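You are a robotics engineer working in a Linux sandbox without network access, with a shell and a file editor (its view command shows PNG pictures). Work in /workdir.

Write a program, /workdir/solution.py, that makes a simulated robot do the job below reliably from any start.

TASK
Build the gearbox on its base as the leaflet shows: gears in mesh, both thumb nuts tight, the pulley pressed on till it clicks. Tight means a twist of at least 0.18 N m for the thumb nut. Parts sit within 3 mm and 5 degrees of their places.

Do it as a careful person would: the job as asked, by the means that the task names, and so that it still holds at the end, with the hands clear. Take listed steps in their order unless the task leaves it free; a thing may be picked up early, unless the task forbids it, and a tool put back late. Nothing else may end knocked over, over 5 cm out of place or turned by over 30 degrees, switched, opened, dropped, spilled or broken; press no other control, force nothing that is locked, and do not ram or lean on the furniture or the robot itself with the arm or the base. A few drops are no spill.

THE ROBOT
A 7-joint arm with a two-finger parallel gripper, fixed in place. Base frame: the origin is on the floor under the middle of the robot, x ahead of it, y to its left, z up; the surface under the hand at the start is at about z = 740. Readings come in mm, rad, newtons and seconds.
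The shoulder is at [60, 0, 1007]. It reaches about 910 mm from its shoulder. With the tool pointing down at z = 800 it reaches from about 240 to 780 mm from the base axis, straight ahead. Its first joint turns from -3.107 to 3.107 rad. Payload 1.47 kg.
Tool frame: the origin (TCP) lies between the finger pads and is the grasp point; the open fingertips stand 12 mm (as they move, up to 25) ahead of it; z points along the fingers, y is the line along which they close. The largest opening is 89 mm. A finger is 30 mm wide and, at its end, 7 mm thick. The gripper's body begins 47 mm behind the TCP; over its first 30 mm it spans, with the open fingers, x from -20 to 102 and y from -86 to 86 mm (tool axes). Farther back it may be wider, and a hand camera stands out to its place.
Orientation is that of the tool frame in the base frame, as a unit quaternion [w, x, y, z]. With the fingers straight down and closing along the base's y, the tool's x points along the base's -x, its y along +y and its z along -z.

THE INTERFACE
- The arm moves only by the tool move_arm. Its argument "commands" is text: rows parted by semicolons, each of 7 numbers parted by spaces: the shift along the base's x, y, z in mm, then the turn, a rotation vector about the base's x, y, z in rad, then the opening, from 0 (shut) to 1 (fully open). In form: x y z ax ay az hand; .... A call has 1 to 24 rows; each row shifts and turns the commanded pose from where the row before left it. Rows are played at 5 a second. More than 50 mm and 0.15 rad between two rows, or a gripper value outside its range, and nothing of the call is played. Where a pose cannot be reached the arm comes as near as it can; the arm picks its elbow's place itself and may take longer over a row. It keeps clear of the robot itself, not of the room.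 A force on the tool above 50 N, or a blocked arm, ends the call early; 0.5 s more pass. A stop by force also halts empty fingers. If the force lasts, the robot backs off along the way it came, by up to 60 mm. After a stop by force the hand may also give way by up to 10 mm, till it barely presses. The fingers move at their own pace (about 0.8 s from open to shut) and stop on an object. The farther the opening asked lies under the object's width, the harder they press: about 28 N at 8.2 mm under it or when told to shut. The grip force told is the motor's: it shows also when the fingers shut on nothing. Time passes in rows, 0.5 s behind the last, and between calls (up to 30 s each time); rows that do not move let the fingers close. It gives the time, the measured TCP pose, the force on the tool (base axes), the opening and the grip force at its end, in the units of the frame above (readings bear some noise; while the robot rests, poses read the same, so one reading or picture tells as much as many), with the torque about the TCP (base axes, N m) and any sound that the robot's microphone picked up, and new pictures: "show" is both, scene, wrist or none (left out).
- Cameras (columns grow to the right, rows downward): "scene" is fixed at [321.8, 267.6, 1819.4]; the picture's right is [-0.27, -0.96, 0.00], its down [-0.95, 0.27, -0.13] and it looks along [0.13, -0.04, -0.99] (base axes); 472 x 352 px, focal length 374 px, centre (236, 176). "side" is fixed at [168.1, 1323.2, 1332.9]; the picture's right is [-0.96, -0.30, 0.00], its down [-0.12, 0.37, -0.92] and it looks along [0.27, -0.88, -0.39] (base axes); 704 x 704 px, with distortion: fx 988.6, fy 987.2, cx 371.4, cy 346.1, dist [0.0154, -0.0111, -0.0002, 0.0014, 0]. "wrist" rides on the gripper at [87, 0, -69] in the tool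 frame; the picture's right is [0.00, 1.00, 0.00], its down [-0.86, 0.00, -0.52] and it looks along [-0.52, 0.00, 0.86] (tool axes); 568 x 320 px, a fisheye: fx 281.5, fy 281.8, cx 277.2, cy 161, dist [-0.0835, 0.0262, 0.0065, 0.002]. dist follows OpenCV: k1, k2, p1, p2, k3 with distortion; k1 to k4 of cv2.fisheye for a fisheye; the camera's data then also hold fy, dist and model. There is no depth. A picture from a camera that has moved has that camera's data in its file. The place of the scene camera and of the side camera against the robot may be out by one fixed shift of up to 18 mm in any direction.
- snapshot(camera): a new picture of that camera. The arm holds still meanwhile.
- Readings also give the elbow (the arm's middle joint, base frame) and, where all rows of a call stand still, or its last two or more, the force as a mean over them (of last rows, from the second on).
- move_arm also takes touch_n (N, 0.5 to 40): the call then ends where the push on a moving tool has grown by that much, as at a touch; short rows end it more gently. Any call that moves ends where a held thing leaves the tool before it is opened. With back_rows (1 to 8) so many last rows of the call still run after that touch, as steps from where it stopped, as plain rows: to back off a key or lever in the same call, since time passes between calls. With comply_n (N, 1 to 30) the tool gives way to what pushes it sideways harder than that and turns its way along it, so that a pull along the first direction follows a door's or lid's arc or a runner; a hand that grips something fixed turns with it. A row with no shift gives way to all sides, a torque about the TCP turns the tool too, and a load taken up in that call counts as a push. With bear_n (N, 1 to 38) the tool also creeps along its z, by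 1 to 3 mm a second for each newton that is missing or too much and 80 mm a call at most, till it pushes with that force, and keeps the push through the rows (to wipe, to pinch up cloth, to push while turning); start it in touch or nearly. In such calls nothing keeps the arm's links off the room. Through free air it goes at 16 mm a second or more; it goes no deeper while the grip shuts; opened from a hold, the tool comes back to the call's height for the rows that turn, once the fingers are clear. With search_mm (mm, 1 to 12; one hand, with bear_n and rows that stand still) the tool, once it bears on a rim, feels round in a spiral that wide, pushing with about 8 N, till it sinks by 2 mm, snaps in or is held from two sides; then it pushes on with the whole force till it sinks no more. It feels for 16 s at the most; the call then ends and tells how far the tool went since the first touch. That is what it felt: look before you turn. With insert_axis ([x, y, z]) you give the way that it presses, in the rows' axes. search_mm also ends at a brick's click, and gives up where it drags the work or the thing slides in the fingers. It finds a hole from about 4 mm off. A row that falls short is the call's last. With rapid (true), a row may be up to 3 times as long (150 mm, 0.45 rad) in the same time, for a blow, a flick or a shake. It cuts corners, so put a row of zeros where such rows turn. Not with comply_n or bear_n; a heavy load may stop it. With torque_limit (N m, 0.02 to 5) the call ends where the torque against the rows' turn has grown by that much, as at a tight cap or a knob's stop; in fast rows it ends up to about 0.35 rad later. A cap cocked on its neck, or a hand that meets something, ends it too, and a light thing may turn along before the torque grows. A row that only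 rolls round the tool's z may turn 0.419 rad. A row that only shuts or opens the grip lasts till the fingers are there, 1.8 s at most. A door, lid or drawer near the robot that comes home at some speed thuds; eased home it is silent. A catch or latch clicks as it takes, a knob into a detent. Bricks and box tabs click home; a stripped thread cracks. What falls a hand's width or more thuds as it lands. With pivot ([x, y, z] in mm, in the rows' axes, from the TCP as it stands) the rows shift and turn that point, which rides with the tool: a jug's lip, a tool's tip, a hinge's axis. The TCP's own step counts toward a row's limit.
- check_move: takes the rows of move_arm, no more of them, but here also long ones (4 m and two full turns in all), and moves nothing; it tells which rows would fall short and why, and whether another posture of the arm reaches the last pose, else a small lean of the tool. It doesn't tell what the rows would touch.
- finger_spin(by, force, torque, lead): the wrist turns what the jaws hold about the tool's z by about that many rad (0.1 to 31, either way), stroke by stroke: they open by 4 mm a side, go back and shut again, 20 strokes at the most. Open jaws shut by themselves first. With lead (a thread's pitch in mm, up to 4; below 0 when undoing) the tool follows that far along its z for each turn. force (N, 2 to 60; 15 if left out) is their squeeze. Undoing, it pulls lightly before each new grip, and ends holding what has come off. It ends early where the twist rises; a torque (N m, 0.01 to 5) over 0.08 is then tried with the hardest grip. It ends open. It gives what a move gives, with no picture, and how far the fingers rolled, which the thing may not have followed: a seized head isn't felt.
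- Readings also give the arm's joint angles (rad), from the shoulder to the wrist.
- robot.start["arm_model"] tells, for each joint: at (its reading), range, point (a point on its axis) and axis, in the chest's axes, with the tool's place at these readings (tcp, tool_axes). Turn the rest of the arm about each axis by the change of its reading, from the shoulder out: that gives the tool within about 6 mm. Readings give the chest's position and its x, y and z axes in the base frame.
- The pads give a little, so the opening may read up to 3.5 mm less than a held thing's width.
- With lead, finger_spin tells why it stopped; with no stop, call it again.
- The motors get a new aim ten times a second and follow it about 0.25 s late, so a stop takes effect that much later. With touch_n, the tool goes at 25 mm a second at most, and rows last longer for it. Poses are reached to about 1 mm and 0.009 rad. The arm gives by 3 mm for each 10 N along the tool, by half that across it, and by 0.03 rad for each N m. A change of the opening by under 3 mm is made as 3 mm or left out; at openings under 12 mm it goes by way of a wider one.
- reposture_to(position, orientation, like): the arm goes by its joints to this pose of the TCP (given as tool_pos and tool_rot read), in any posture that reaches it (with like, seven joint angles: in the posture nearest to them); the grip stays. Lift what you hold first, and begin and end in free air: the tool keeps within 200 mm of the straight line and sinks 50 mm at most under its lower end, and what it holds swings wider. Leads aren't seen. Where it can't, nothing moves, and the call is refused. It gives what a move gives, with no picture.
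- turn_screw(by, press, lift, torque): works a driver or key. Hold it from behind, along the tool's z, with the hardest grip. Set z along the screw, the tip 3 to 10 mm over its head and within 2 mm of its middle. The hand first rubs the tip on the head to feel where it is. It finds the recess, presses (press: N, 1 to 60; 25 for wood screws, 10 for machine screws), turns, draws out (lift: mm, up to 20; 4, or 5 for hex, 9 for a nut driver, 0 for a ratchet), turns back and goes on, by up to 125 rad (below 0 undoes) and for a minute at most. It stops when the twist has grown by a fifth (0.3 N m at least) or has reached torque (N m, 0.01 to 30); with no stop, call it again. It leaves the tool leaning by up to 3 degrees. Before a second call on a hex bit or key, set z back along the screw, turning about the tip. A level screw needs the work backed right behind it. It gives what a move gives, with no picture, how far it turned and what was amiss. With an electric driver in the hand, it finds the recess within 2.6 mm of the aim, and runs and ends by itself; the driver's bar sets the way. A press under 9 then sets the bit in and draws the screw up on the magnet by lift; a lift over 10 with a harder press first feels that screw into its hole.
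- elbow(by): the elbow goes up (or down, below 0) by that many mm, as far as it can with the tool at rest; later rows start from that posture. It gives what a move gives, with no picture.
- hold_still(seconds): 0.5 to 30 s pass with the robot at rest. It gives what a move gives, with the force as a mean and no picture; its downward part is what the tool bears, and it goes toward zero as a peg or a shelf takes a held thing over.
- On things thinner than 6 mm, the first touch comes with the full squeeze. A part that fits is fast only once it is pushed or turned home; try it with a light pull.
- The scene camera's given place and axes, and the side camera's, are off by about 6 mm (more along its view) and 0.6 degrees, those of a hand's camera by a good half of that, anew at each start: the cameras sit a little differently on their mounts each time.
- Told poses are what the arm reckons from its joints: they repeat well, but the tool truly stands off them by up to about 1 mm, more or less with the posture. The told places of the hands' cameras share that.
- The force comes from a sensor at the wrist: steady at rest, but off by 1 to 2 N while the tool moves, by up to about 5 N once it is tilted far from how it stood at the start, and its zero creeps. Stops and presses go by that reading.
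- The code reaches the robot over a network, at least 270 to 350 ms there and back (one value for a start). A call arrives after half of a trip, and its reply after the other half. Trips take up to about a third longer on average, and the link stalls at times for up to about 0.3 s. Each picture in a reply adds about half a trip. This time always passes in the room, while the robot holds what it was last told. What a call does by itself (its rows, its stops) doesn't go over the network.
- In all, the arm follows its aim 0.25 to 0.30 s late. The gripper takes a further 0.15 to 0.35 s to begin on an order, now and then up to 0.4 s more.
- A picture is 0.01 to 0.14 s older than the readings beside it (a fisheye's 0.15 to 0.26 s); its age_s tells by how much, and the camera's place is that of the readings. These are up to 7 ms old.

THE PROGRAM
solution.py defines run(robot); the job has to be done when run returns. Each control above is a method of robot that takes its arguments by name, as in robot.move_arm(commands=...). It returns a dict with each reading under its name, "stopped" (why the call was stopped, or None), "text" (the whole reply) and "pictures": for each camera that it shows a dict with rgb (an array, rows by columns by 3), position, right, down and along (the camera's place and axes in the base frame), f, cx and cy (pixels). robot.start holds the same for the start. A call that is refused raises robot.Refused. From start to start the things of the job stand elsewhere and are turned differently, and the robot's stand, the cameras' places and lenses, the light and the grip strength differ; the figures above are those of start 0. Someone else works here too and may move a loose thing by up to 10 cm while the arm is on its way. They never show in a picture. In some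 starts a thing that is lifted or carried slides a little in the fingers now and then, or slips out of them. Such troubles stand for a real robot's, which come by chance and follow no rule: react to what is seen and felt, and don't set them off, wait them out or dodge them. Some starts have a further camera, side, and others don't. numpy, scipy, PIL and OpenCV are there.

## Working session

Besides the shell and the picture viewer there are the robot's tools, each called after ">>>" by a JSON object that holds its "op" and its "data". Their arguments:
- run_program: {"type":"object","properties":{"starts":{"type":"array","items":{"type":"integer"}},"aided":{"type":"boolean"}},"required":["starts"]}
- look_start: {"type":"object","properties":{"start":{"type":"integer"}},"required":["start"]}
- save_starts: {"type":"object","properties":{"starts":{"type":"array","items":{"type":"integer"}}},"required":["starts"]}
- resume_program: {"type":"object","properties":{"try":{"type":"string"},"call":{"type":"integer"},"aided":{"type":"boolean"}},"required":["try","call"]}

Start 0 reads:
time: 0.0
tool_pos: [457.6, -69.5, 1074.7]
tool_rot: [0.0, -0.001, 1.0, 0.0]
contact_force: [0.0, 0.0, 0.0]
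torque: [0.0, 0.0, 0.0]
opening: 88.8
finger_force: 0.0
joint angles: [-1.674, -0.77, 1.03, 1.95, 0.639, 1.639, 2.389]
elbow: [124.0, 179.0, 1236.0]
chest position: [-0.1, -0.2, 1007.0]
chest axes: [[1.0, 0.0004, 0.0], [-0.0004, 1.0, 0.0], [0.0, 0.0, 1.0]]
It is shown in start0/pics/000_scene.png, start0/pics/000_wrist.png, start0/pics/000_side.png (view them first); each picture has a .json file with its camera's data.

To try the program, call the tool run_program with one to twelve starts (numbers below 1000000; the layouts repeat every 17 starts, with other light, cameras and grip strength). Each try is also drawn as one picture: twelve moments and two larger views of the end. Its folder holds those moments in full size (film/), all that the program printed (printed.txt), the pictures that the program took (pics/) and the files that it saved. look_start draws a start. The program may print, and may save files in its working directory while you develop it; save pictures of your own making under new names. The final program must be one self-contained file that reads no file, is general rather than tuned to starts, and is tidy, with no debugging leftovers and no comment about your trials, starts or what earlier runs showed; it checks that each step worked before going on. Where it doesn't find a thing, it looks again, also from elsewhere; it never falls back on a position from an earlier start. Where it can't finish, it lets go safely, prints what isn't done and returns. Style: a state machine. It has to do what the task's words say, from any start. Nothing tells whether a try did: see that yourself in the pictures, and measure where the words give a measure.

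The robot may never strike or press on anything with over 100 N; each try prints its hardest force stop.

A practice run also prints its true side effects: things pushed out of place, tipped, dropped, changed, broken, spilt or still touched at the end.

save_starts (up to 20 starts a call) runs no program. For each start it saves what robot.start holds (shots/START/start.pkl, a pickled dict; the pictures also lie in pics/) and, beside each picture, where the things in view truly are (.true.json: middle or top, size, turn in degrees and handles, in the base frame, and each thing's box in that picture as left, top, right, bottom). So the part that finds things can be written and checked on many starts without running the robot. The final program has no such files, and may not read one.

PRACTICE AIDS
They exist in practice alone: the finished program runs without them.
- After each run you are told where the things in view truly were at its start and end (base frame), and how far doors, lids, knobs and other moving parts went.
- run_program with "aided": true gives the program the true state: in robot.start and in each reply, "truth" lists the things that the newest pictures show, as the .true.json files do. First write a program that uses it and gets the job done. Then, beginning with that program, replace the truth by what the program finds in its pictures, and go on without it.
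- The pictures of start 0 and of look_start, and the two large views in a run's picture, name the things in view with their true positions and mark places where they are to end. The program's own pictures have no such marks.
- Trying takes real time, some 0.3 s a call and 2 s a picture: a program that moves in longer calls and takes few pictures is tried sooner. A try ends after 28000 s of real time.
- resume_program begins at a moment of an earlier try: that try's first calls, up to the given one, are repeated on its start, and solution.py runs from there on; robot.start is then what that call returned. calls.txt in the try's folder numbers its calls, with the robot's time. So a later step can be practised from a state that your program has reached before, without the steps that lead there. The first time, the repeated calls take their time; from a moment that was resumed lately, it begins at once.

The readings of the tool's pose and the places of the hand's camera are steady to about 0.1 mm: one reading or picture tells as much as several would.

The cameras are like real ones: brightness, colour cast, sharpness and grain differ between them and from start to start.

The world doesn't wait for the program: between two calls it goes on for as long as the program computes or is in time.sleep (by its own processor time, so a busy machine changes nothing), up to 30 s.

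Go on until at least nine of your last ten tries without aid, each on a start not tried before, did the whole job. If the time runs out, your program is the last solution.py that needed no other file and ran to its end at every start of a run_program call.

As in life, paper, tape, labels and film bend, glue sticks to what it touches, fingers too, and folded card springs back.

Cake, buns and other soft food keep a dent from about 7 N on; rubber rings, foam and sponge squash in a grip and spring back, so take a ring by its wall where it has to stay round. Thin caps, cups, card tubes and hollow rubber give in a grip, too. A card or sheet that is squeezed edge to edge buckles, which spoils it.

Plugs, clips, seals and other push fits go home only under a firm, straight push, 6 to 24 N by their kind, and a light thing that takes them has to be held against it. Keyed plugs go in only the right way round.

```bash
cd /workdir && ls -laR . | head -50 && for f in start0/pics/*.json; do echo $f; cat $f; echo; done; nproc; free -g; python3 -c "import cv2, scipy, numpy; print(cv2.__version__, scipy.__version__, numpy.__version__)"
```

```text
.:
total 16
drwxr-xr-x  4 agent agent 4096 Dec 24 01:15 .
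drwxr-xr-x 22 root  root  4096 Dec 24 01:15 ..
drwxr-xr-x  2 agent agent 4096 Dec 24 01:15 pics
drwxr-xr-x  3 agent agent 4096 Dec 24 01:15 start0

./pics:
total 8
drwxr-xr-x 2 agent agent 4096 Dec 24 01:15 .
drwxr-xr-x 4 agent agent 4096 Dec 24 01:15 ..

./start0:
total 12
drwxr-xr-x 3 agent agent 4096 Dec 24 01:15 .
drwxr-xr-x 4 agent agent 4096 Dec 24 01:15 ..
drwxr-xr-x 2 agent agent 4096 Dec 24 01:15 pics

./start0/pics:
total 1276
drwxr-xr-x 2 agent agent   4096 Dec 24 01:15 .
drwxr-xr-x 3 agent agent   4096 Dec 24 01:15 ..
-rw-r--r-- 1 agent agent    197 Jan  1  1970 000_scene.json
-rw-r--r-- 1 agent agent 262539 Jan  1  1970 000_scene.png
-rw-r--r-- 1 agent agent    275 Jan  1  1970 000_side.json
-rw-r--r-- 1 agent agent 733236 Jan  1  1970 000_side.png
-rw-r--r-- 1 agent agent    270 Jan  1  1970 000_wrist.json
-rw-r--r-- 1 agent agent 280932 Jan  1  1970 000_wrist.png
start0/pics/000_scene.json
{"position": [321.8, 267.6, 1819.4], "right": [-0.2726, -0.9621, 0.0], "down": [-0.9538, 0.2702, -0.1313], "along": [0.1264, -0.0358, -0.9913], "f": 373.6, "cx": 236.0, "cy": 176.0, "age_s": 0.078}
start0/pics/000_side.json
{"position": [168.1, 1323.2, 1332.9], "right": [-0.9551, -0.2962, 0.0], "down": [-0.115, 0.3708, -0.9216], "along": [0.273, -0.8802, -0.3882], "f": 988.6, "cx": 371.4, "cy": 346.1, "fy": 987.2, "dist": [0.0154, -0.0111, -0.0002, 0.0014, 0], "model": "radial", "age_s": 0.104}
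start0/pics/000_wrist.json
{"position": [370.0, -69.3, 1143.8], "right": [-0.0018, 1.0, -0.0012], "down": [0.8559, 0.0022, 0.5171], "along": [0.5171, -0.0001, -0.8559], "f": 281.5, "cx": 277.2, "cy": 161.0, "fy": 281.8, "dist": [-0.0835, 0.0262, 0.0065, 0.002], "model": "fisheye", "age_s": 0.245}
2
               total        used        free      shared  buff/cache   available
Mem:               3           0           3           0           0           3
Swap:              0           0           0
4.12.0 1.16.1 2.3.5
```

View /workdir/start0/pics/000_scene.png

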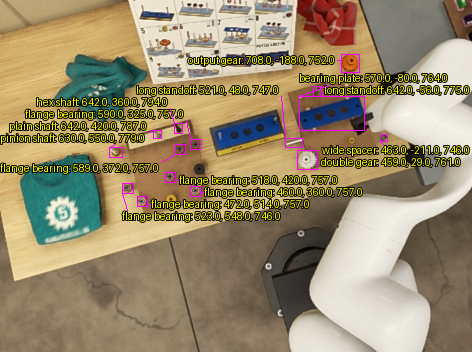

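View /workdir/start0/pics/000_wrist.png

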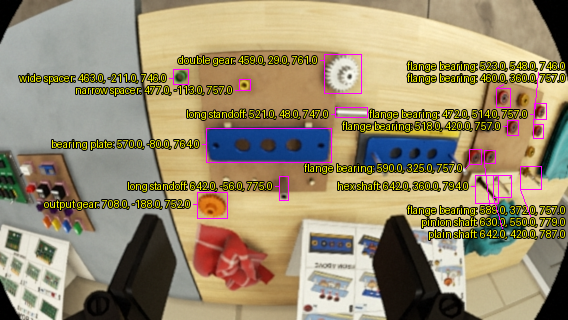

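View /workdir/start0/pics/000_side.png

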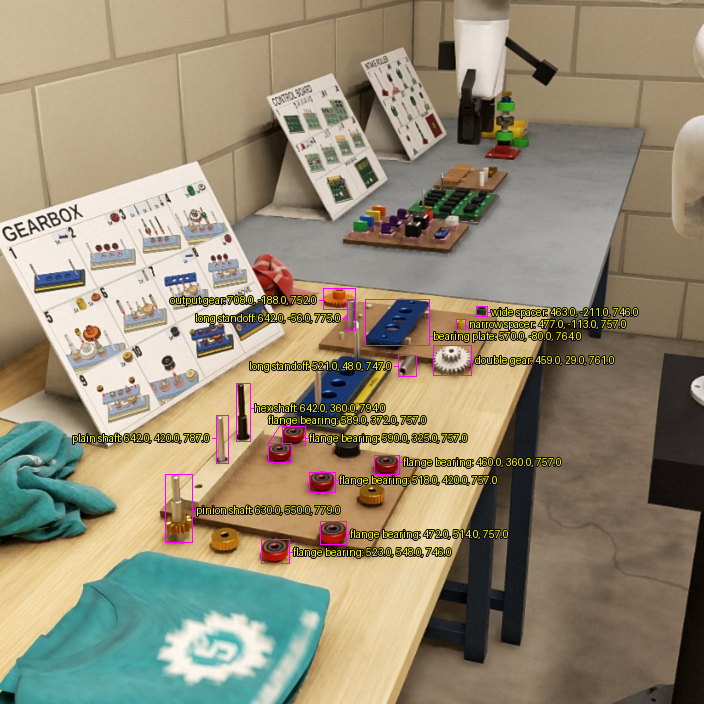

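>>> {"op": "save_starts", "data": {"starts": [0,1,2,3,4,5,6,7,8,9,10,11,12,13,14,15,16]}}

```text
shots/0: start.pkl, pics/000_scene.true.json, pics/000_wrist.true.json, pics/000_side.true.json
shots/1: start.pkl, pics/000_scene.true.json, pics/000_wrist.true.json, pics/000_side.true.json
shots/2: start.pkl, pics/000_scene.true.json, pics/000_wrist.true.json, pics/000_side.true.json
shots/3: start.pkl, pics/000_scene.true.json, pics/000_wrist.true.json, pics/000_side.true.json
shots/4: start.pkl, pics/000_scene.true.json, pics/000_wrist.true.json, pics/000_side.true.json
shots/5: start.pkl, pics/000_scene.true.json, pics/000_wrist.true.json, pics/000_side.true.json
shots/6: start.pkl, pics/000_scene.true.json, pics/000_wrist.true.json, pics/000_side.true.json
shots/7: start.pkl, pics/000_scene.true.json, pics/000_wrist.true.json, pics/000_side.true.json
shots/8: start.pkl, pics/000_scene.true.json, pics/000_wrist.true.json, pics/000_side.true.json
shots/9: start.pkl, pics/000_scene.true.json, pics/000_wrist.true.json, pics/000_side.true.json
shots/10: start.pkl, pics/000_scene.true.json, pics/000_wrist.true.json, pics/000_side.true.json
shots/11: start.pkl, pics/000_scene.true.json, pics/000_wrist.true.json, pics/000_side.true.json
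shots/12: start.pkl, pics/000_scene.true.json, pics/000_wrist.true.json, pics/000_side.true.json
shots/13: start.pkl, pics/000_scene.true.json, pics/000_wrist.true.json, pics/000_side.true.json
shots/14: start.pkl, pics/000_scene.true.json, pics/000_wrist.true.json, pics/000_side.true.json
shots/15: start.pkl, pics/000_scene.true.json, pics/000_wrist.true.json, pics/000_side.true.json
shots/16: start.pkl, pics/000_scene.true.json, pics/000_wrist.true.json, pics/000_side.true.json
```

```bash
cd /workdir && ls -la shots/0 shots/0/pics && for f in shots/0/pics/*.true.json; do echo $f; cat $f; echo; done; python3 -c "
import pickle
d=pickle.load(open('shots/0/start.pkl','rb'))
for k,v in d.items():
    if k=='pictures':
        for c,p in v.items():
            print(c,{kk:(vv if kk!='rgb' else vv.shape) for kk,vv in p.items()})
    else: print(k,':',v)
"
```

```text
shots/0:
total 2488
drwxr-xr-x  3 agent agent    4096 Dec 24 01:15 .
drwxr-xr-x 19 agent agent    4096 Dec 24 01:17 ..
drwxr-xr-x  2 agent agent    4096 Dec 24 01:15 pics
-rw-r--r--  1 agent agent 2533834 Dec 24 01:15 start.pkl

shots/0/pics:
total 1260
drwxr-xr-x 2 agent agent   4096 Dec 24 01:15 .
drwxr-xr-x 3 agent agent   4096 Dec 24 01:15 ..
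-rw-r--r-- 1 agent agent    197 Jan  1  1970 000_scene.json
-rw-r--r-- 1 agent agent 248334 Jan  1  1970 000_scene.png
-rw-r--r-- 1 agent agent   2740 Jan  1  1970 000_scene.true.json
-rw-r--r-- 1 agent agent    275 Jan  1  1970 000_side.json
-rw-r--r-- 1 agent agent 740648 Jan  1  1970 000_side.png
-rw-r--r-- 1 agent agent   2774 Jan  1  1970 000_side.true.json
-rw-r--r-- 1 agent agent    270 Jan  1  1970 000_wrist.json
-rw-r--r-- 1 agent agent 263460 Jan  1  1970 000_wrist.png
-rw-r--r-- 1 agent agent   2767 Jan  1  1970 000_wrist.true.json
shots/0/pics/000_scene.true.json
{"time_s": 0.0, "things": [{"name": "flange bearing", "centre": [472.0, 514.0, 757.0], "size": [28.0, 28.0, 13.0], "yaw": -117.0, "tilt": 0, "foot_top_z": [751.0, 764.0], "box": [137, 196, 147, 206]}, {"name": "flange bearing", "centre": [589.0, 372.0, 757.0], "size": [28.0, 28.0, 13.0], "yaw": 156.0, "tilt": 0, "foot_top_z": [751.0, 764.0], "box": [175, 144, 185, 154]}, {"name": "flange bearing", "centre": [590.0, 325.0, 757.0], "size": [28.0, 28.0, 13.0], "yaw": 95.0, "tilt": 0, "foot_top_z": [751.0, 764.0], "box": [190, 139, 200, 149]}, {"name": "flange bearing", "centre": [518.0, 420.0, 757.0], "size": [28.0, 28.0, 13.0], "yaw": -90.0, "tilt": 0, "foot_top_z": [751.0, 764.0], "box": [165, 172, 175, 182]}, {"name": "flange bearing", "centre": [460.0, 360.0, 757.0], "size": [28.0, 28.0, 13.0], "yaw": -90.0, "tilt": 0, "foot_top_z": [751.0, 764.0], "box": [190, 186, 200, 196]}, {"name": "flange bearing", "centre": [523.0, 548.0, 746.0], "size": [28.0, 28.0, 13.0], "yaw": 2.0, "tilt": 0, "foot_top_z": [740.0, 753.0], "box": [122, 183, 133, 193]}, {"name": "pinion shaft", "centre": [630.0, 550.0, 779.0], "size": [28.0, 28.0, 78.0], "yaw": 170.0, "tilt": 0, "foot_top_z": [740.0, 818.0], "box": [109, 147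, 122, 157]}, {"name": "plain shaft", "centre": [642.0, 420.0, 787.0], "size": [14.0, 14.0, 70.0], "yaw": -90.0, "tilt": 0, "foot_top_z": [752.0, 822.0], "box": [153, 130, 161, 138]}, {"name": "hex shaft", "centre": [642.0, 360.0, 794.0], "size": [17.0, 17.0, 84.0], "yaw": -90.0, "tilt": 0, "foot_top_z": [752.0, 836.0], "box": [174, 123, 182, 133]}, {"name": "double gear", "centre": [459.0, 29.0, 761.0], "size": [55.0, 56.0, 24.0], "yaw": -127.0, "tilt": 21, "foot_top_z": [736.0, 785.0], "box": [297, 150, 317, 169]}, {"name": "wide spacer", "centre": [463.0, -211.0, 746.0], "size": [18.0, 18.0, 12.0], "yaw": -157.0, "tilt": 0, "foot_top_z": [740.0, 752.0], "box": [380, 134, 387, 141]}, {"name": "output gear", "centre": [708.0, -188.0, 752.0], "size": [55.0, 56.0, 24.0], "yaw": 51.0, "tilt": 0, "foot_top_z": [740.0, 764.0], "box": [341, 54, 359, 72]}, {"name": "narrow spacer", "centre": [477.0, -113.0, 757.0], "size": [14.0, 14.0, 12.0], "yaw": 69.0, "tilt": 0, "foot_top_z": [751.0, 763.0]}, {"name": "long standoff", "centre": [521.0, 48.0, 747.0], "size": [14.0, 14.0, 48.0], "yaw": -180.0, "tilt": 90, "foot_top_z": [739.0, 755.0], "box": [285, 138, 302, 147]}, {"name": "long standoff", "centre": [642.0, -56.0, 775.0], "size": [14.0, 14.0, 48.0], "yaw": -90.0, "tilt": 0, "foot_top_z": [751.0, 799.0], "box": [313, 86, 321, 96]}, {"name": "bearing plate", "centre": [570.0, -80.0, 764.0], "size": [186.0, 56.0, 6.0], "yaw": -90.0, "tilt": 0, "foot_top_z": [761.0, 767.0], "box": [299, 96, 364, 130]}]}
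shots/0/pics/000_side.true.json
{"time_s": 0.0, "things": [{"name": "flange bearing", "centre": [472.0, 514.0, 757.0], "size": [28.0, 28.0, 13.0], "yaw": -117.0, "tilt": 0, "foot_top_z": [751.0, 764.0], "box": [320, 521, 346, 544]}, {"name": "flange bearing", "centre": [589.0, 372.0, 757.0], "size": [28.0, 28.0, 13.0], "yaw": 156.0, "tilt": 0, "foot_top_z": [751.0, 764.0], "box": [268, 443, 291, 462]}, {"name": "flange bearing", "centre": [590.0, 325.0, 757.0], "size": [28.0, 28.0, 13.0], "yaw": 95.0, "tilt": 0, "foot_top_z": [751.0, 764.0], "box": [282, 426, 305, 445]}, {"name": "flange bearing", "centre": [518.0, 420.0, 757.0], "size": [28.0, 28.0, 13.0], "yaw": -90.0, "tilt": 0, "foot_top_z": [751.0, 764.0], "box": [309, 472, 335, 492]}, {"name": "flange bearing", "centre": [460.0, 360.0, 757.0], "size": [28.0, 28.0, 13.0], "yaw": -90.0, "tilt": 0, "foot_top_z": [751.0, 764.0], "box": [374, 455, 399, 474]}, {"name": "flange bearing", "centre": [523.0, 548.0, 746.0], "size": [28.0, 28.0, 13.0], "yaw": 2.0, "tilt": 0, "foot_top_z": [740.0, 753.0], "box": [261, 539, 289, 563]}, {"name": "pinion shaft", "centre": [630.0, 550.0, 779.0], "size": [28.0, 28.0, 78.0], "yaw": 170.0, "tilt": 0, "foot_top_z": [740.0, 818.0], "box": [165, 474, 192, 542]}, {"name": "plain shaft", "centre": [642.0, 420.0, 787.0], "size": [14.0, 14.0, 70.0], "yaw": -90.0, "tilt": 0, "foot_top_z": [752.0, 822.0], "box": [216, 415, 228, 463]}, {"name": "hex shaft", "centre": [642.0, 360.0, 794.0], "size": [17.0, 17.0, 84.0], "yaw": -90.0, "tilt": 0, "foot_top_z": [752.0, 836.0], "box": [236, 383, 250, 441]}, {"name": "double gear", "centre": [459.0, 29.0, 761.0], "size": [55.0, 56.0, 24.0], "yaw": -127.0, "tilt": 21, "foot_top_z": [736.0, 785.0], "box": [433, 345, 471, 375]}, {"name": "wide spacer", "centre":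 [463.0, -211.0, 746.0], "size": [18.0, 18.0, 12.0], "yaw": -157.0, "tilt": 0, "foot_top_z": [740.0, 752.0], "box": [476, 306, 487, 316]}, {"name": "output gear", "centre": [708.0, -188.0, 752.0], "size": [55.0, 56.0, 24.0], "yaw": 51.0, "tilt": 0, "foot_top_z": [740.0, 764.0], "box": [323, 288, 355, 309]}, {"name": "narrow spacer", "centre": [477.0, -113.0, 757.0], "size": [14.0, 14.0, 12.0], "yaw": 69.0, "tilt": 0, "foot_top_z": [751.0, 763.0], "box": [456, 319, 465, 329]}, {"name": "long standoff", "centre": [521.0, 48.0, 747.0], "size": [14.0, 14.0, 48.0], "yaw": -180.0, "tilt": 90, "foot_top_z": [739.0, 755.0], "box": [398, 355, 416, 376]}, {"name": "long standoff", "centre": [642.0, -56.0, 775.0], "size": [14.0, 14.0, 48.0], "yaw": -90.0, "tilt": 0, "foot_top_z": [751.0, 799.0], "box": [347, 299, 355, 330]}, {"name": "bearing plate", "centre": [570.0, -80.0, 764.0], "size": [186.0, 56.0, 6.0], "yaw": -90.0, "tilt": 0, "foot_top_z": [761.0, 767.0], "box": [365, 299, 429, 345]}]}
shots/0/pics/000_wrist.true.json
{"time_s": 0.0, "things": [{"name": "flange bearing", "centre": [472.0, 514.0, 757.0], "size": [28.0, 28.0, 13.0], "yaw": -117.0, "tilt": 0, "foot_top_z": [751.0, 764.0], "box": [534, 103, 546, 119]}, {"name": "flange bearing", "centre": [589.0, 372.0, 757.0], "size": [28.0, 28.0, 13.0], "yaw": 156.0, "tilt": 0, "foot_top_z": [751.0, 764.0], "box": [484, 150, 495, 163]}, {"name": "flange bearing", "centre": [590.0, 325.0, 757.0], "size": [28.0, 28.0, 13.0], "yaw": 95.0, "tilt": 0, "foot_top_z": [751.0, 764.0], "box": [469, 149, 481, 164]}, {"name": "flange bearing", "centre": [518.0, 420.0, 757.0], "size": [28.0, 28.0, 13.0], "yaw": -90.0, "tilt": 0, "foot_top_z": [751.0, 764.0], "box": [507, 120, 518, 135]}, {"name": "flange bearing", "centre": [460.0, 360.0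, 757.0], "size": [28.0, 28.0, 13.0], "yaw": -90.0, "tilt": 0, "foot_top_z": [751.0, 764.0], "box": [496, 88, 510, 107]}, {"name": "flange bearing", "centre": [523.0, 548.0, 746.0], "size": [28.0, 28.0, 13.0], "yaw": 2.0, "tilt": 0, "foot_top_z": [740.0, 753.0], "box": [533, 124, 543, 138]}, {"name": "pinion shaft", "centre": [630.0, 550.0, 779.0], "size": [28.0, 28.0, 78.0], "yaw": 170.0, "tilt": 0, "foot_top_z": [740.0, 818.0], "box": [520, 166, 541, 189]}, {"name": "plain shaft", "centre": [642.0, 420.0, 787.0], "size": [14.0, 14.0, 70.0], "yaw": -90.0, "tilt": 0, "foot_top_z": [752.0, 822.0], "box": [493, 175, 511, 197]}, {"name": "hex shaft", "centre": [642.0, 360.0, 794.0], "size": [17.0, 17.0, 84.0], "yaw": -90.0, "tilt": 0, "foot_top_z": [752.0, 836.0], "box": [475, 175, 498, 203]}, {"name": "double gear", "centre": [459.0, 29.0, 761.0], "size": [55.0, 56.0, 24.0], "yaw": -127.0, "tilt": 21, "foot_top_z": [736.0, 785.0], "box": [324, 54, 361, 93]}, {"name": "wide spacer", "centre": [463.0, -211.0, 746.0], "size": [18.0, 18.0, 12.0], "yaw": -157.0, "tilt": 0, "foot_top_z": [740.0, 752.0], "box": [173, 69, 188, 84]}, {"name": "output gear", "centre": [708.0, -188.0, 752.0], "size": [55.0, 56.0, 24.0], "yaw": 51.0, "tilt": 0, "foot_top_z": [740.0, 764.0], "box": [197, 192, 227, 218]}, {"name": "narrow spacer", "centre": [477.0, -113.0, 757.0], "size": [14.0, 14.0, 12.0], "yaw": 69.0, "tilt": 0, "foot_top_z": [751.0, 763.0], "box": [239, 79, 250, 90]}, {"name": "long standoff", "centre": [521.0, 48.0, 747.0], "size": [14.0, 14.0, 48.0], "yaw": -180.0, "tilt": 90, "foot_top_z": [739.0, 755.0], "box": [335, 107, 367, 117]}, {"name": "long standoff", "centre": [642.0, -56.0, 775.0], "size": [14.0, 14.0, 48.0], "yaw": -90.0, "tilt": 0, "foot_top_z": [751.0, 799.0], "box":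 [279, 176, 288, 200]}, {"name": "bearing plate", "centre": [570.0, -80.0, 764.0], "size": [186.0, 56.0, 6.0], "yaw": -90.0, "tilt": 0, "foot_top_z": [761.0, 767.0], "box": [206, 128, 331, 162]}]}
stopped : None
text : time: 0.0
tool_pos: [457.6, -69.5, 1074.7]
tool_rot: [0.0, -0.001, 1.0, 0.0]
contact_force: [0.0, 0.0, 0.0]
torque: [0.0, 0.0, 0.0]
opening: 88.8
finger_force: 0.0
joint angles: [-1.674, -0.77, 1.03, 1.95, 0.639, 1.639, 2.389]
elbow: [124.0, 179.0, 1236.0]
chest position: [-0.1, -0.2, 1007.0]
chest axes: [[1.0, 0.0004, 0.0], [-0.0004, 1.0, 0.0], [0.0, 0.0, 1.0]]
time : 0.0
tool_pos : [457.6, -69.5, 1074.7]
tool_rot : [0.0, -0.001, 1.0, 0.0]
contact_force : [0.0, 0.0, 0.0]
torque : [0.0, 0.0, 0.0]
opening : 88.8
finger_force : 0.0
joint angles : [-1.674, -0.77, 1.03, 1.95, 0.639, 1.639, 2.389]
elbow : [124.0, 179.0, 1236.0]
chest position : [-0.1, -0.2, 1007.0]
chest axes : [[1.0, 0.0004, 0.0], [-0.0004, 1.0, 0.0], [0.0, 0.0, 1.0]]
scene {'position': array([ 321.8,  267.6, 1819.4]), 'right': array([-0.2726, -0.9621,  0.    ]), 'down': array([-0.9538,  0.2702, -0.1313]), 'along': array([ 0.1264, -0.0358, -0.9913]), 'f': 373.6, 'cx': 236.0, 'cy': 176.0, 'age_s': 0.078, 'rgb': (352, 472, 3)}
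wrist {'position': array([ 370. ,  -69.3, 1143.8]), 'right': array([-0.0018,  1.    , -0.0012]), 'down': array([0.8559, 0.0022, 0.5171]), 'along': array([ 5.171e-01, -1.000e-04, -8.559e-01]), 'f': 281.5, 'cx': 277.2, 'cy': 161.0, 'fy': 281.8, 'dist': array([-0.0835,  0.0262,  0.0065,  0.002 ]), 'model': 'fisheye', 'age_s': 0.245, 'rgb': (320, 568, 3)}
side {'position': array([ 168.1, 1323.2, 1332.9]), 'right': array([-0.9551, -0.2962,  0.    ]), 'down': array([-0.115 ,  0.3708, -0.9216]), 'along': array([ 0.273 , -0.8802, -0.3882]), 'f': 988.6, 'cx': 371.4, 'cy': 346.1, 'fy': 987.2, 'dist': array([ 0.0154, -0.0111, -0.0002,  0.0014,  0.    ]), 'model': 'radial', 'age_s': 0.104, 'rgb': (704, 704, 3)}
arm_model : {'at': [-1.67429, -0.76882, 1.02887, 1.94901, 0.63914, 1.63904, 2.38918], 'range': [[-3.05433, 3.05433], [-2.02458, 2.05949], [-3.05433, 3.05433], [-0.05236, 3.15905], [-3.05433, 3.05433], [-1.65806, 3.10669], [-3.05433, 3.05433]], 'point': [[60.0, 0.0, 0.0], [60.0, 0.0, 0.0], [81.0, 202.6, 210.6], [123.8, 178.6, 229.4], [402.2, -17.6, 314.7], [402.2, -17.6, 314.7], [457.7, -69.5, 217.7]], 'axis': [[0.0, 0.0, 1.0], [0.9946, -0.1033, 0.0], [0.0718, 0.6916, 0.7187], [0.5766, 0.5592, -0.5957], [0.7298, -0.6803, 0.0679], [0.6819, 0.7315, -0.0008], [-0.0008, -0.0003, -1.0]], 'slides': [False, False, False, False, False, False, False], 'tcp': [457.6, -69.5, 67.9], 'tool_axes': [[-1.0, -0.0021, 0.0008], [-0.0021, 1.0, -0.0003], [-0.0008, -0.0003, -1.0]]}
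```

View /workdir/shots/0/pics/000_side.png

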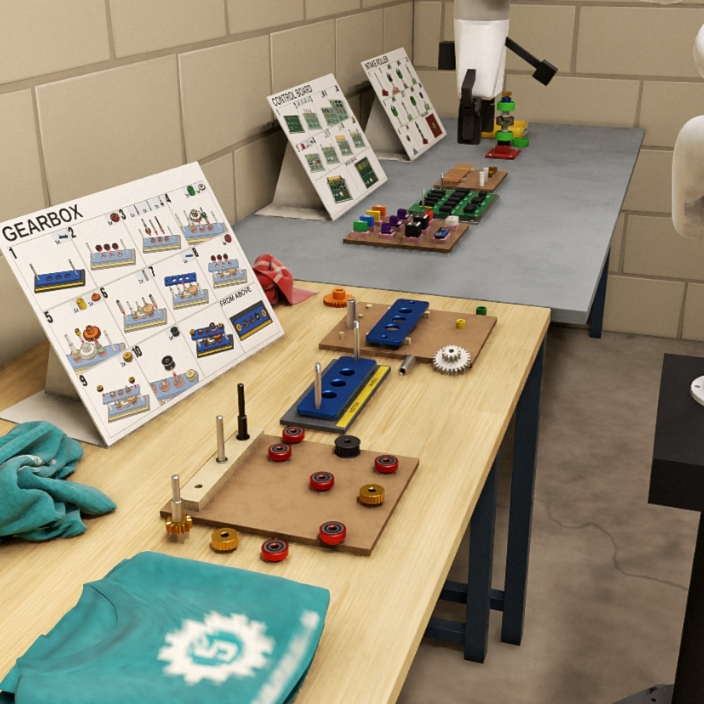

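```bash
cd /workdir && mkdir -p dev view && cat > dev/mosaic.py <<'E'
import sys,cv2,numpy as np
def mosaic(files,cols,scale,out,labels=None):
    ims=[]
    for i,f in enumerate(files):
        im=cv2.imread(f) if isinstance(f,str) else f
        im=cv2.resize(im,None,fx=scale,fy=scale,interpolation=cv2.INTER_CUBIC if scale>1 else cv2.INTER_AREA)
        if labels: cv2.putText(im,str(labels[i]),(4,16),0,0.55,(0,255,255),2)
        ims.append(im)
    h=max(i.shape[0] for i in ims);w=max(i.shape[1] for i in ims)
    rows=(len(ims)+cols-1)//cols
    M=np.zeros((rows*h,cols*w,3),np.uint8)
    for i,im in enumerate(ims):
        M[i//cols*h:i//cols*h+im.shape[0],i%cols*w:i%cols*w+im.shape[1]]=im
    cv2.imwrite(out,M)
if __name__=='__main__':
    import os
    mosaic(sys.argv[4:],int(sys.argv[2]),float(sys.argv[3]),sys.argv[1],[os.path.basename(f)[:-4] for f in sys.argv[4:]])
E
python3 - <<'E'
import sys; sys.path.insert(0,'dev')
from mosaic import *
import json,pickle
mosaic([f'shots/{i}/pics/000_scene.png' for i in range(1,10)],3,1.2,'view/a.png',list(range(1,10)))
mosaic([f'shots/{i}/pics/000_scene.png' for i in range(10,17)],3,1.2,'view/b.png',list(range(10,17)))
for i in range(17):
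    d=pickle.load(open(f'shots/{i}/start.pkl','rb'))
    print(i,d['tool_pos'],d['tool_rot'],d['chest position'],[(c,p['rgb'].shape[:2],p['f'],p['position'].round().tolist()) for c,p in d['pictures'].items()])
E
```

```text
0 [457.6, -69.5, 1074.7] [0.0, -0.001, 1.0, 0.0] [-0.1, -0.2, 1007.0] [('scene', (352, 472), 373.6, [322.0, 268.0, 1819.0]), ('wrist', (320, 568), 281.5, [370.0, -69.0, 1144.0]), ('side', (704, 704), 988.6, [168.0, 1323.0, 1333.0])]
1 [340.7, 363.3, 1038.9] [0.0, 0.0, 1.0, 0.0] [-0.1, -0.1, 1007.0] [('scene', (352, 472), 449.7, [406.0, 60.0, 1792.0]), ('wrist', (320, 568), 281.5, [253.0, 363.0, 1108.0]), ('side', (704, 704), 778.9, [293.0, -705.0, 1253.0])]
2 [278.0, 434.5, 991.9] [0.0, -0.001, 1.0, 0.0] [-0.0, 0.1, 1006.9] [('scene', (352, 472), 436.6, [420.0, 41.0, 1796.0]), ('wrist', (320, 568), 281.5, [191.0, 435.0, 1061.0]), ('side', (704, 704), 945.3, [292.0, 929.0, 1088.0])]
3 [222.6, 348.2, 1013.9] [0.0, 0.0, 1.0, 0.0] [-0.0, -0.1, 1007.0] [('scene', (352, 472), 466.3, [172.0, 212.0, 1724.0]), ('wrist', (320, 568), 281.5, [135.0, 348.0, 1083.0]), ('side', (704, 704), 762.9, [137.0, -621.0, 1202.0])]
4 [461.4, 38.7, 1050.6] [0.001, 0.001, 1.0, 0.001] [0.1, -0.0, 1007.3] [('scene', (352, 472), 397.9, [587.0, 207.0, 1834.0]), ('wrist', (320, 568), 281.5, [375.0, 38.0, 1118.0]), ('side', (704, 704), 839.6, [-21.0, 896.0, 1110.0])]
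5 [417.4, 332.6, 1070.8] [0.0, 0.0, 1.0, 0.0] [-0.1, 0.1, 1006.9] [('scene', (352, 472), 357.6, [388.0, -171.0, 1736.0]), ('wrist', (320, 568), 281.5, [331.0, 332.0, 1140.0]), ('side', (704, 704), 833.1, [472.0, -723.0, 1192.0])]
6 [452.8, -19.1, 1066.6] [0.0, 0.0, 1.0, 0.0] [-0.0, 0.0, 1007.1] [('scene', (352, 472), 394.2, [256.0, -164.0, 1762.0]), ('wrist', (320, 568), 281.5, [366.0, -19.0, 1136.0]), ('side', (704, 704), 917.2, [178.0, 881.0, 1202.0])]
7 [510.2, -30.6, 1049.3] [0.0, 0.0, 1.0, -0.001] [-0.1, -0.1, 1007.1] [('scene', (352, 472), 483.6, [159.0, -64.0, 2120.0]), ('wrist', (320, 568), 281.5, [423.0, -30.0, 1118.0]), ('side', (704, 704), 931.9, [14.0, -1138.0, 1239.0])]
8 [256.9, 430.2, 1031.8] [0.0, -0.001, 1.0, 0.001] [0.1, 0.0, 1006.9] [('scene', (352, 472), 462.6, [233.0, -157.0, 1812.0]), ('wrist', (320, 568), 281.5, [171.0, 430.0, 1100.0]), ('side', (704, 704), 988.6, [175.0, 823.0, 1244.0])]
9 [412.1, 339.7, 1052.2] [0.0, 0.0, 1.0, -0.001] [-0.0, 0.1, 1007.1] [('scene', (352, 472), 476.7, [173.0, -198.0, 1745.0]), ('wrist', (320, 568), 281.5, [325.0, 339.0, 1121.0]), ('side', (704, 704), 691.9, [38.0, -732.0, 1194.0])]
10 [319.7, 310.6, 1027.0] [0.0, -0.001, 1.0, 0.0] [-0.0, -0.1, 1007.1] [('scene', (352, 472), 483.6, [384.0, 85.0, 1790.0]), ('wrist', (320, 568), 281.5, [233.0, 311.0, 1096.0]), ('side', (704, 704), 724.8, [-107.0, -567.0, 1181.0])]
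11 [349.0, 403.5, 1079.6] [0.001, 0.0, 1.0, 0.0] [-0.0, 0.1, 1007.0] [('scene', (352, 472), 427.3, [226.0, -36.0, 1747.0]), ('wrist', (320, 568), 281.5, [263.0, 403.0, 1148.0]), ('side', (704, 704), 988.6, [-25.0, -1012.0, 1298.0])]
12 [481.4, -232.0, 984.5] [0.0, 0.001, 1.0, 0.0] [0.2, -0.1, 1007.2] [('scene', (352, 472), 449.8, [360.0, 82.0, 1779.0]), ('wrist', (320, 568), 281.5, [394.0, -233.0, 1053.0]), ('side', (704, 704), 700.1, [13.0, 673.0, 1182.0])]
13 [223.7, 318.9, 1034.9] [0.0, -0.001, 1.0, 0.0] [0.1, 0.2, 1006.9] [('scene', (352, 472), 446.4, [258.0, -131.0, 1797.0]), ('wrist', (320, 568), 281.5, [137.0, 319.0, 1104.0]), ('side', (704, 704), 856.8, [197.0, 851.0, 1175.0])]
14 [460.8, -47.5, 1036.9] [0.0, 0.0, 1.0, -0.001] [-0.2, 0.0, 1007.0] [('scene', (352, 472), 464.2, [212.0, 13.0, 1810.0]), ('wrist', (320, 568), 281.5, [375.0, -48.0, 1106.0]), ('side', (704, 704), 988.6, [248.0, -1198.0, 1424.0])]
15 [445.9, -140.9, 1061.0] [0.0, 0.0, 1.0, -0.001] [-0.1, -0.0, 1007.2] [('scene', (352, 472), 377.2, [443.0, 144.0, 1837.0]), ('wrist', (320, 568), 281.5, [360.0, -140.0, 1130.0]), ('side', (704, 704), 927.5, [-58.0, 808.0, 1131.0])]
16 [407.6, 219.7, 1076.4] [0.0, 0.0, 1.0, 0.0] [-0.0, -0.1, 1007.0] [('scene', (352, 472), 405.7, [368.0, -182.0, 1823.0]), ('wrist', (320, 568), 281.5, [320.0, 219.0, 1145.0]), ('side', (704, 704), 904.4, [27.0, -838.0, 1239.0])]
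```

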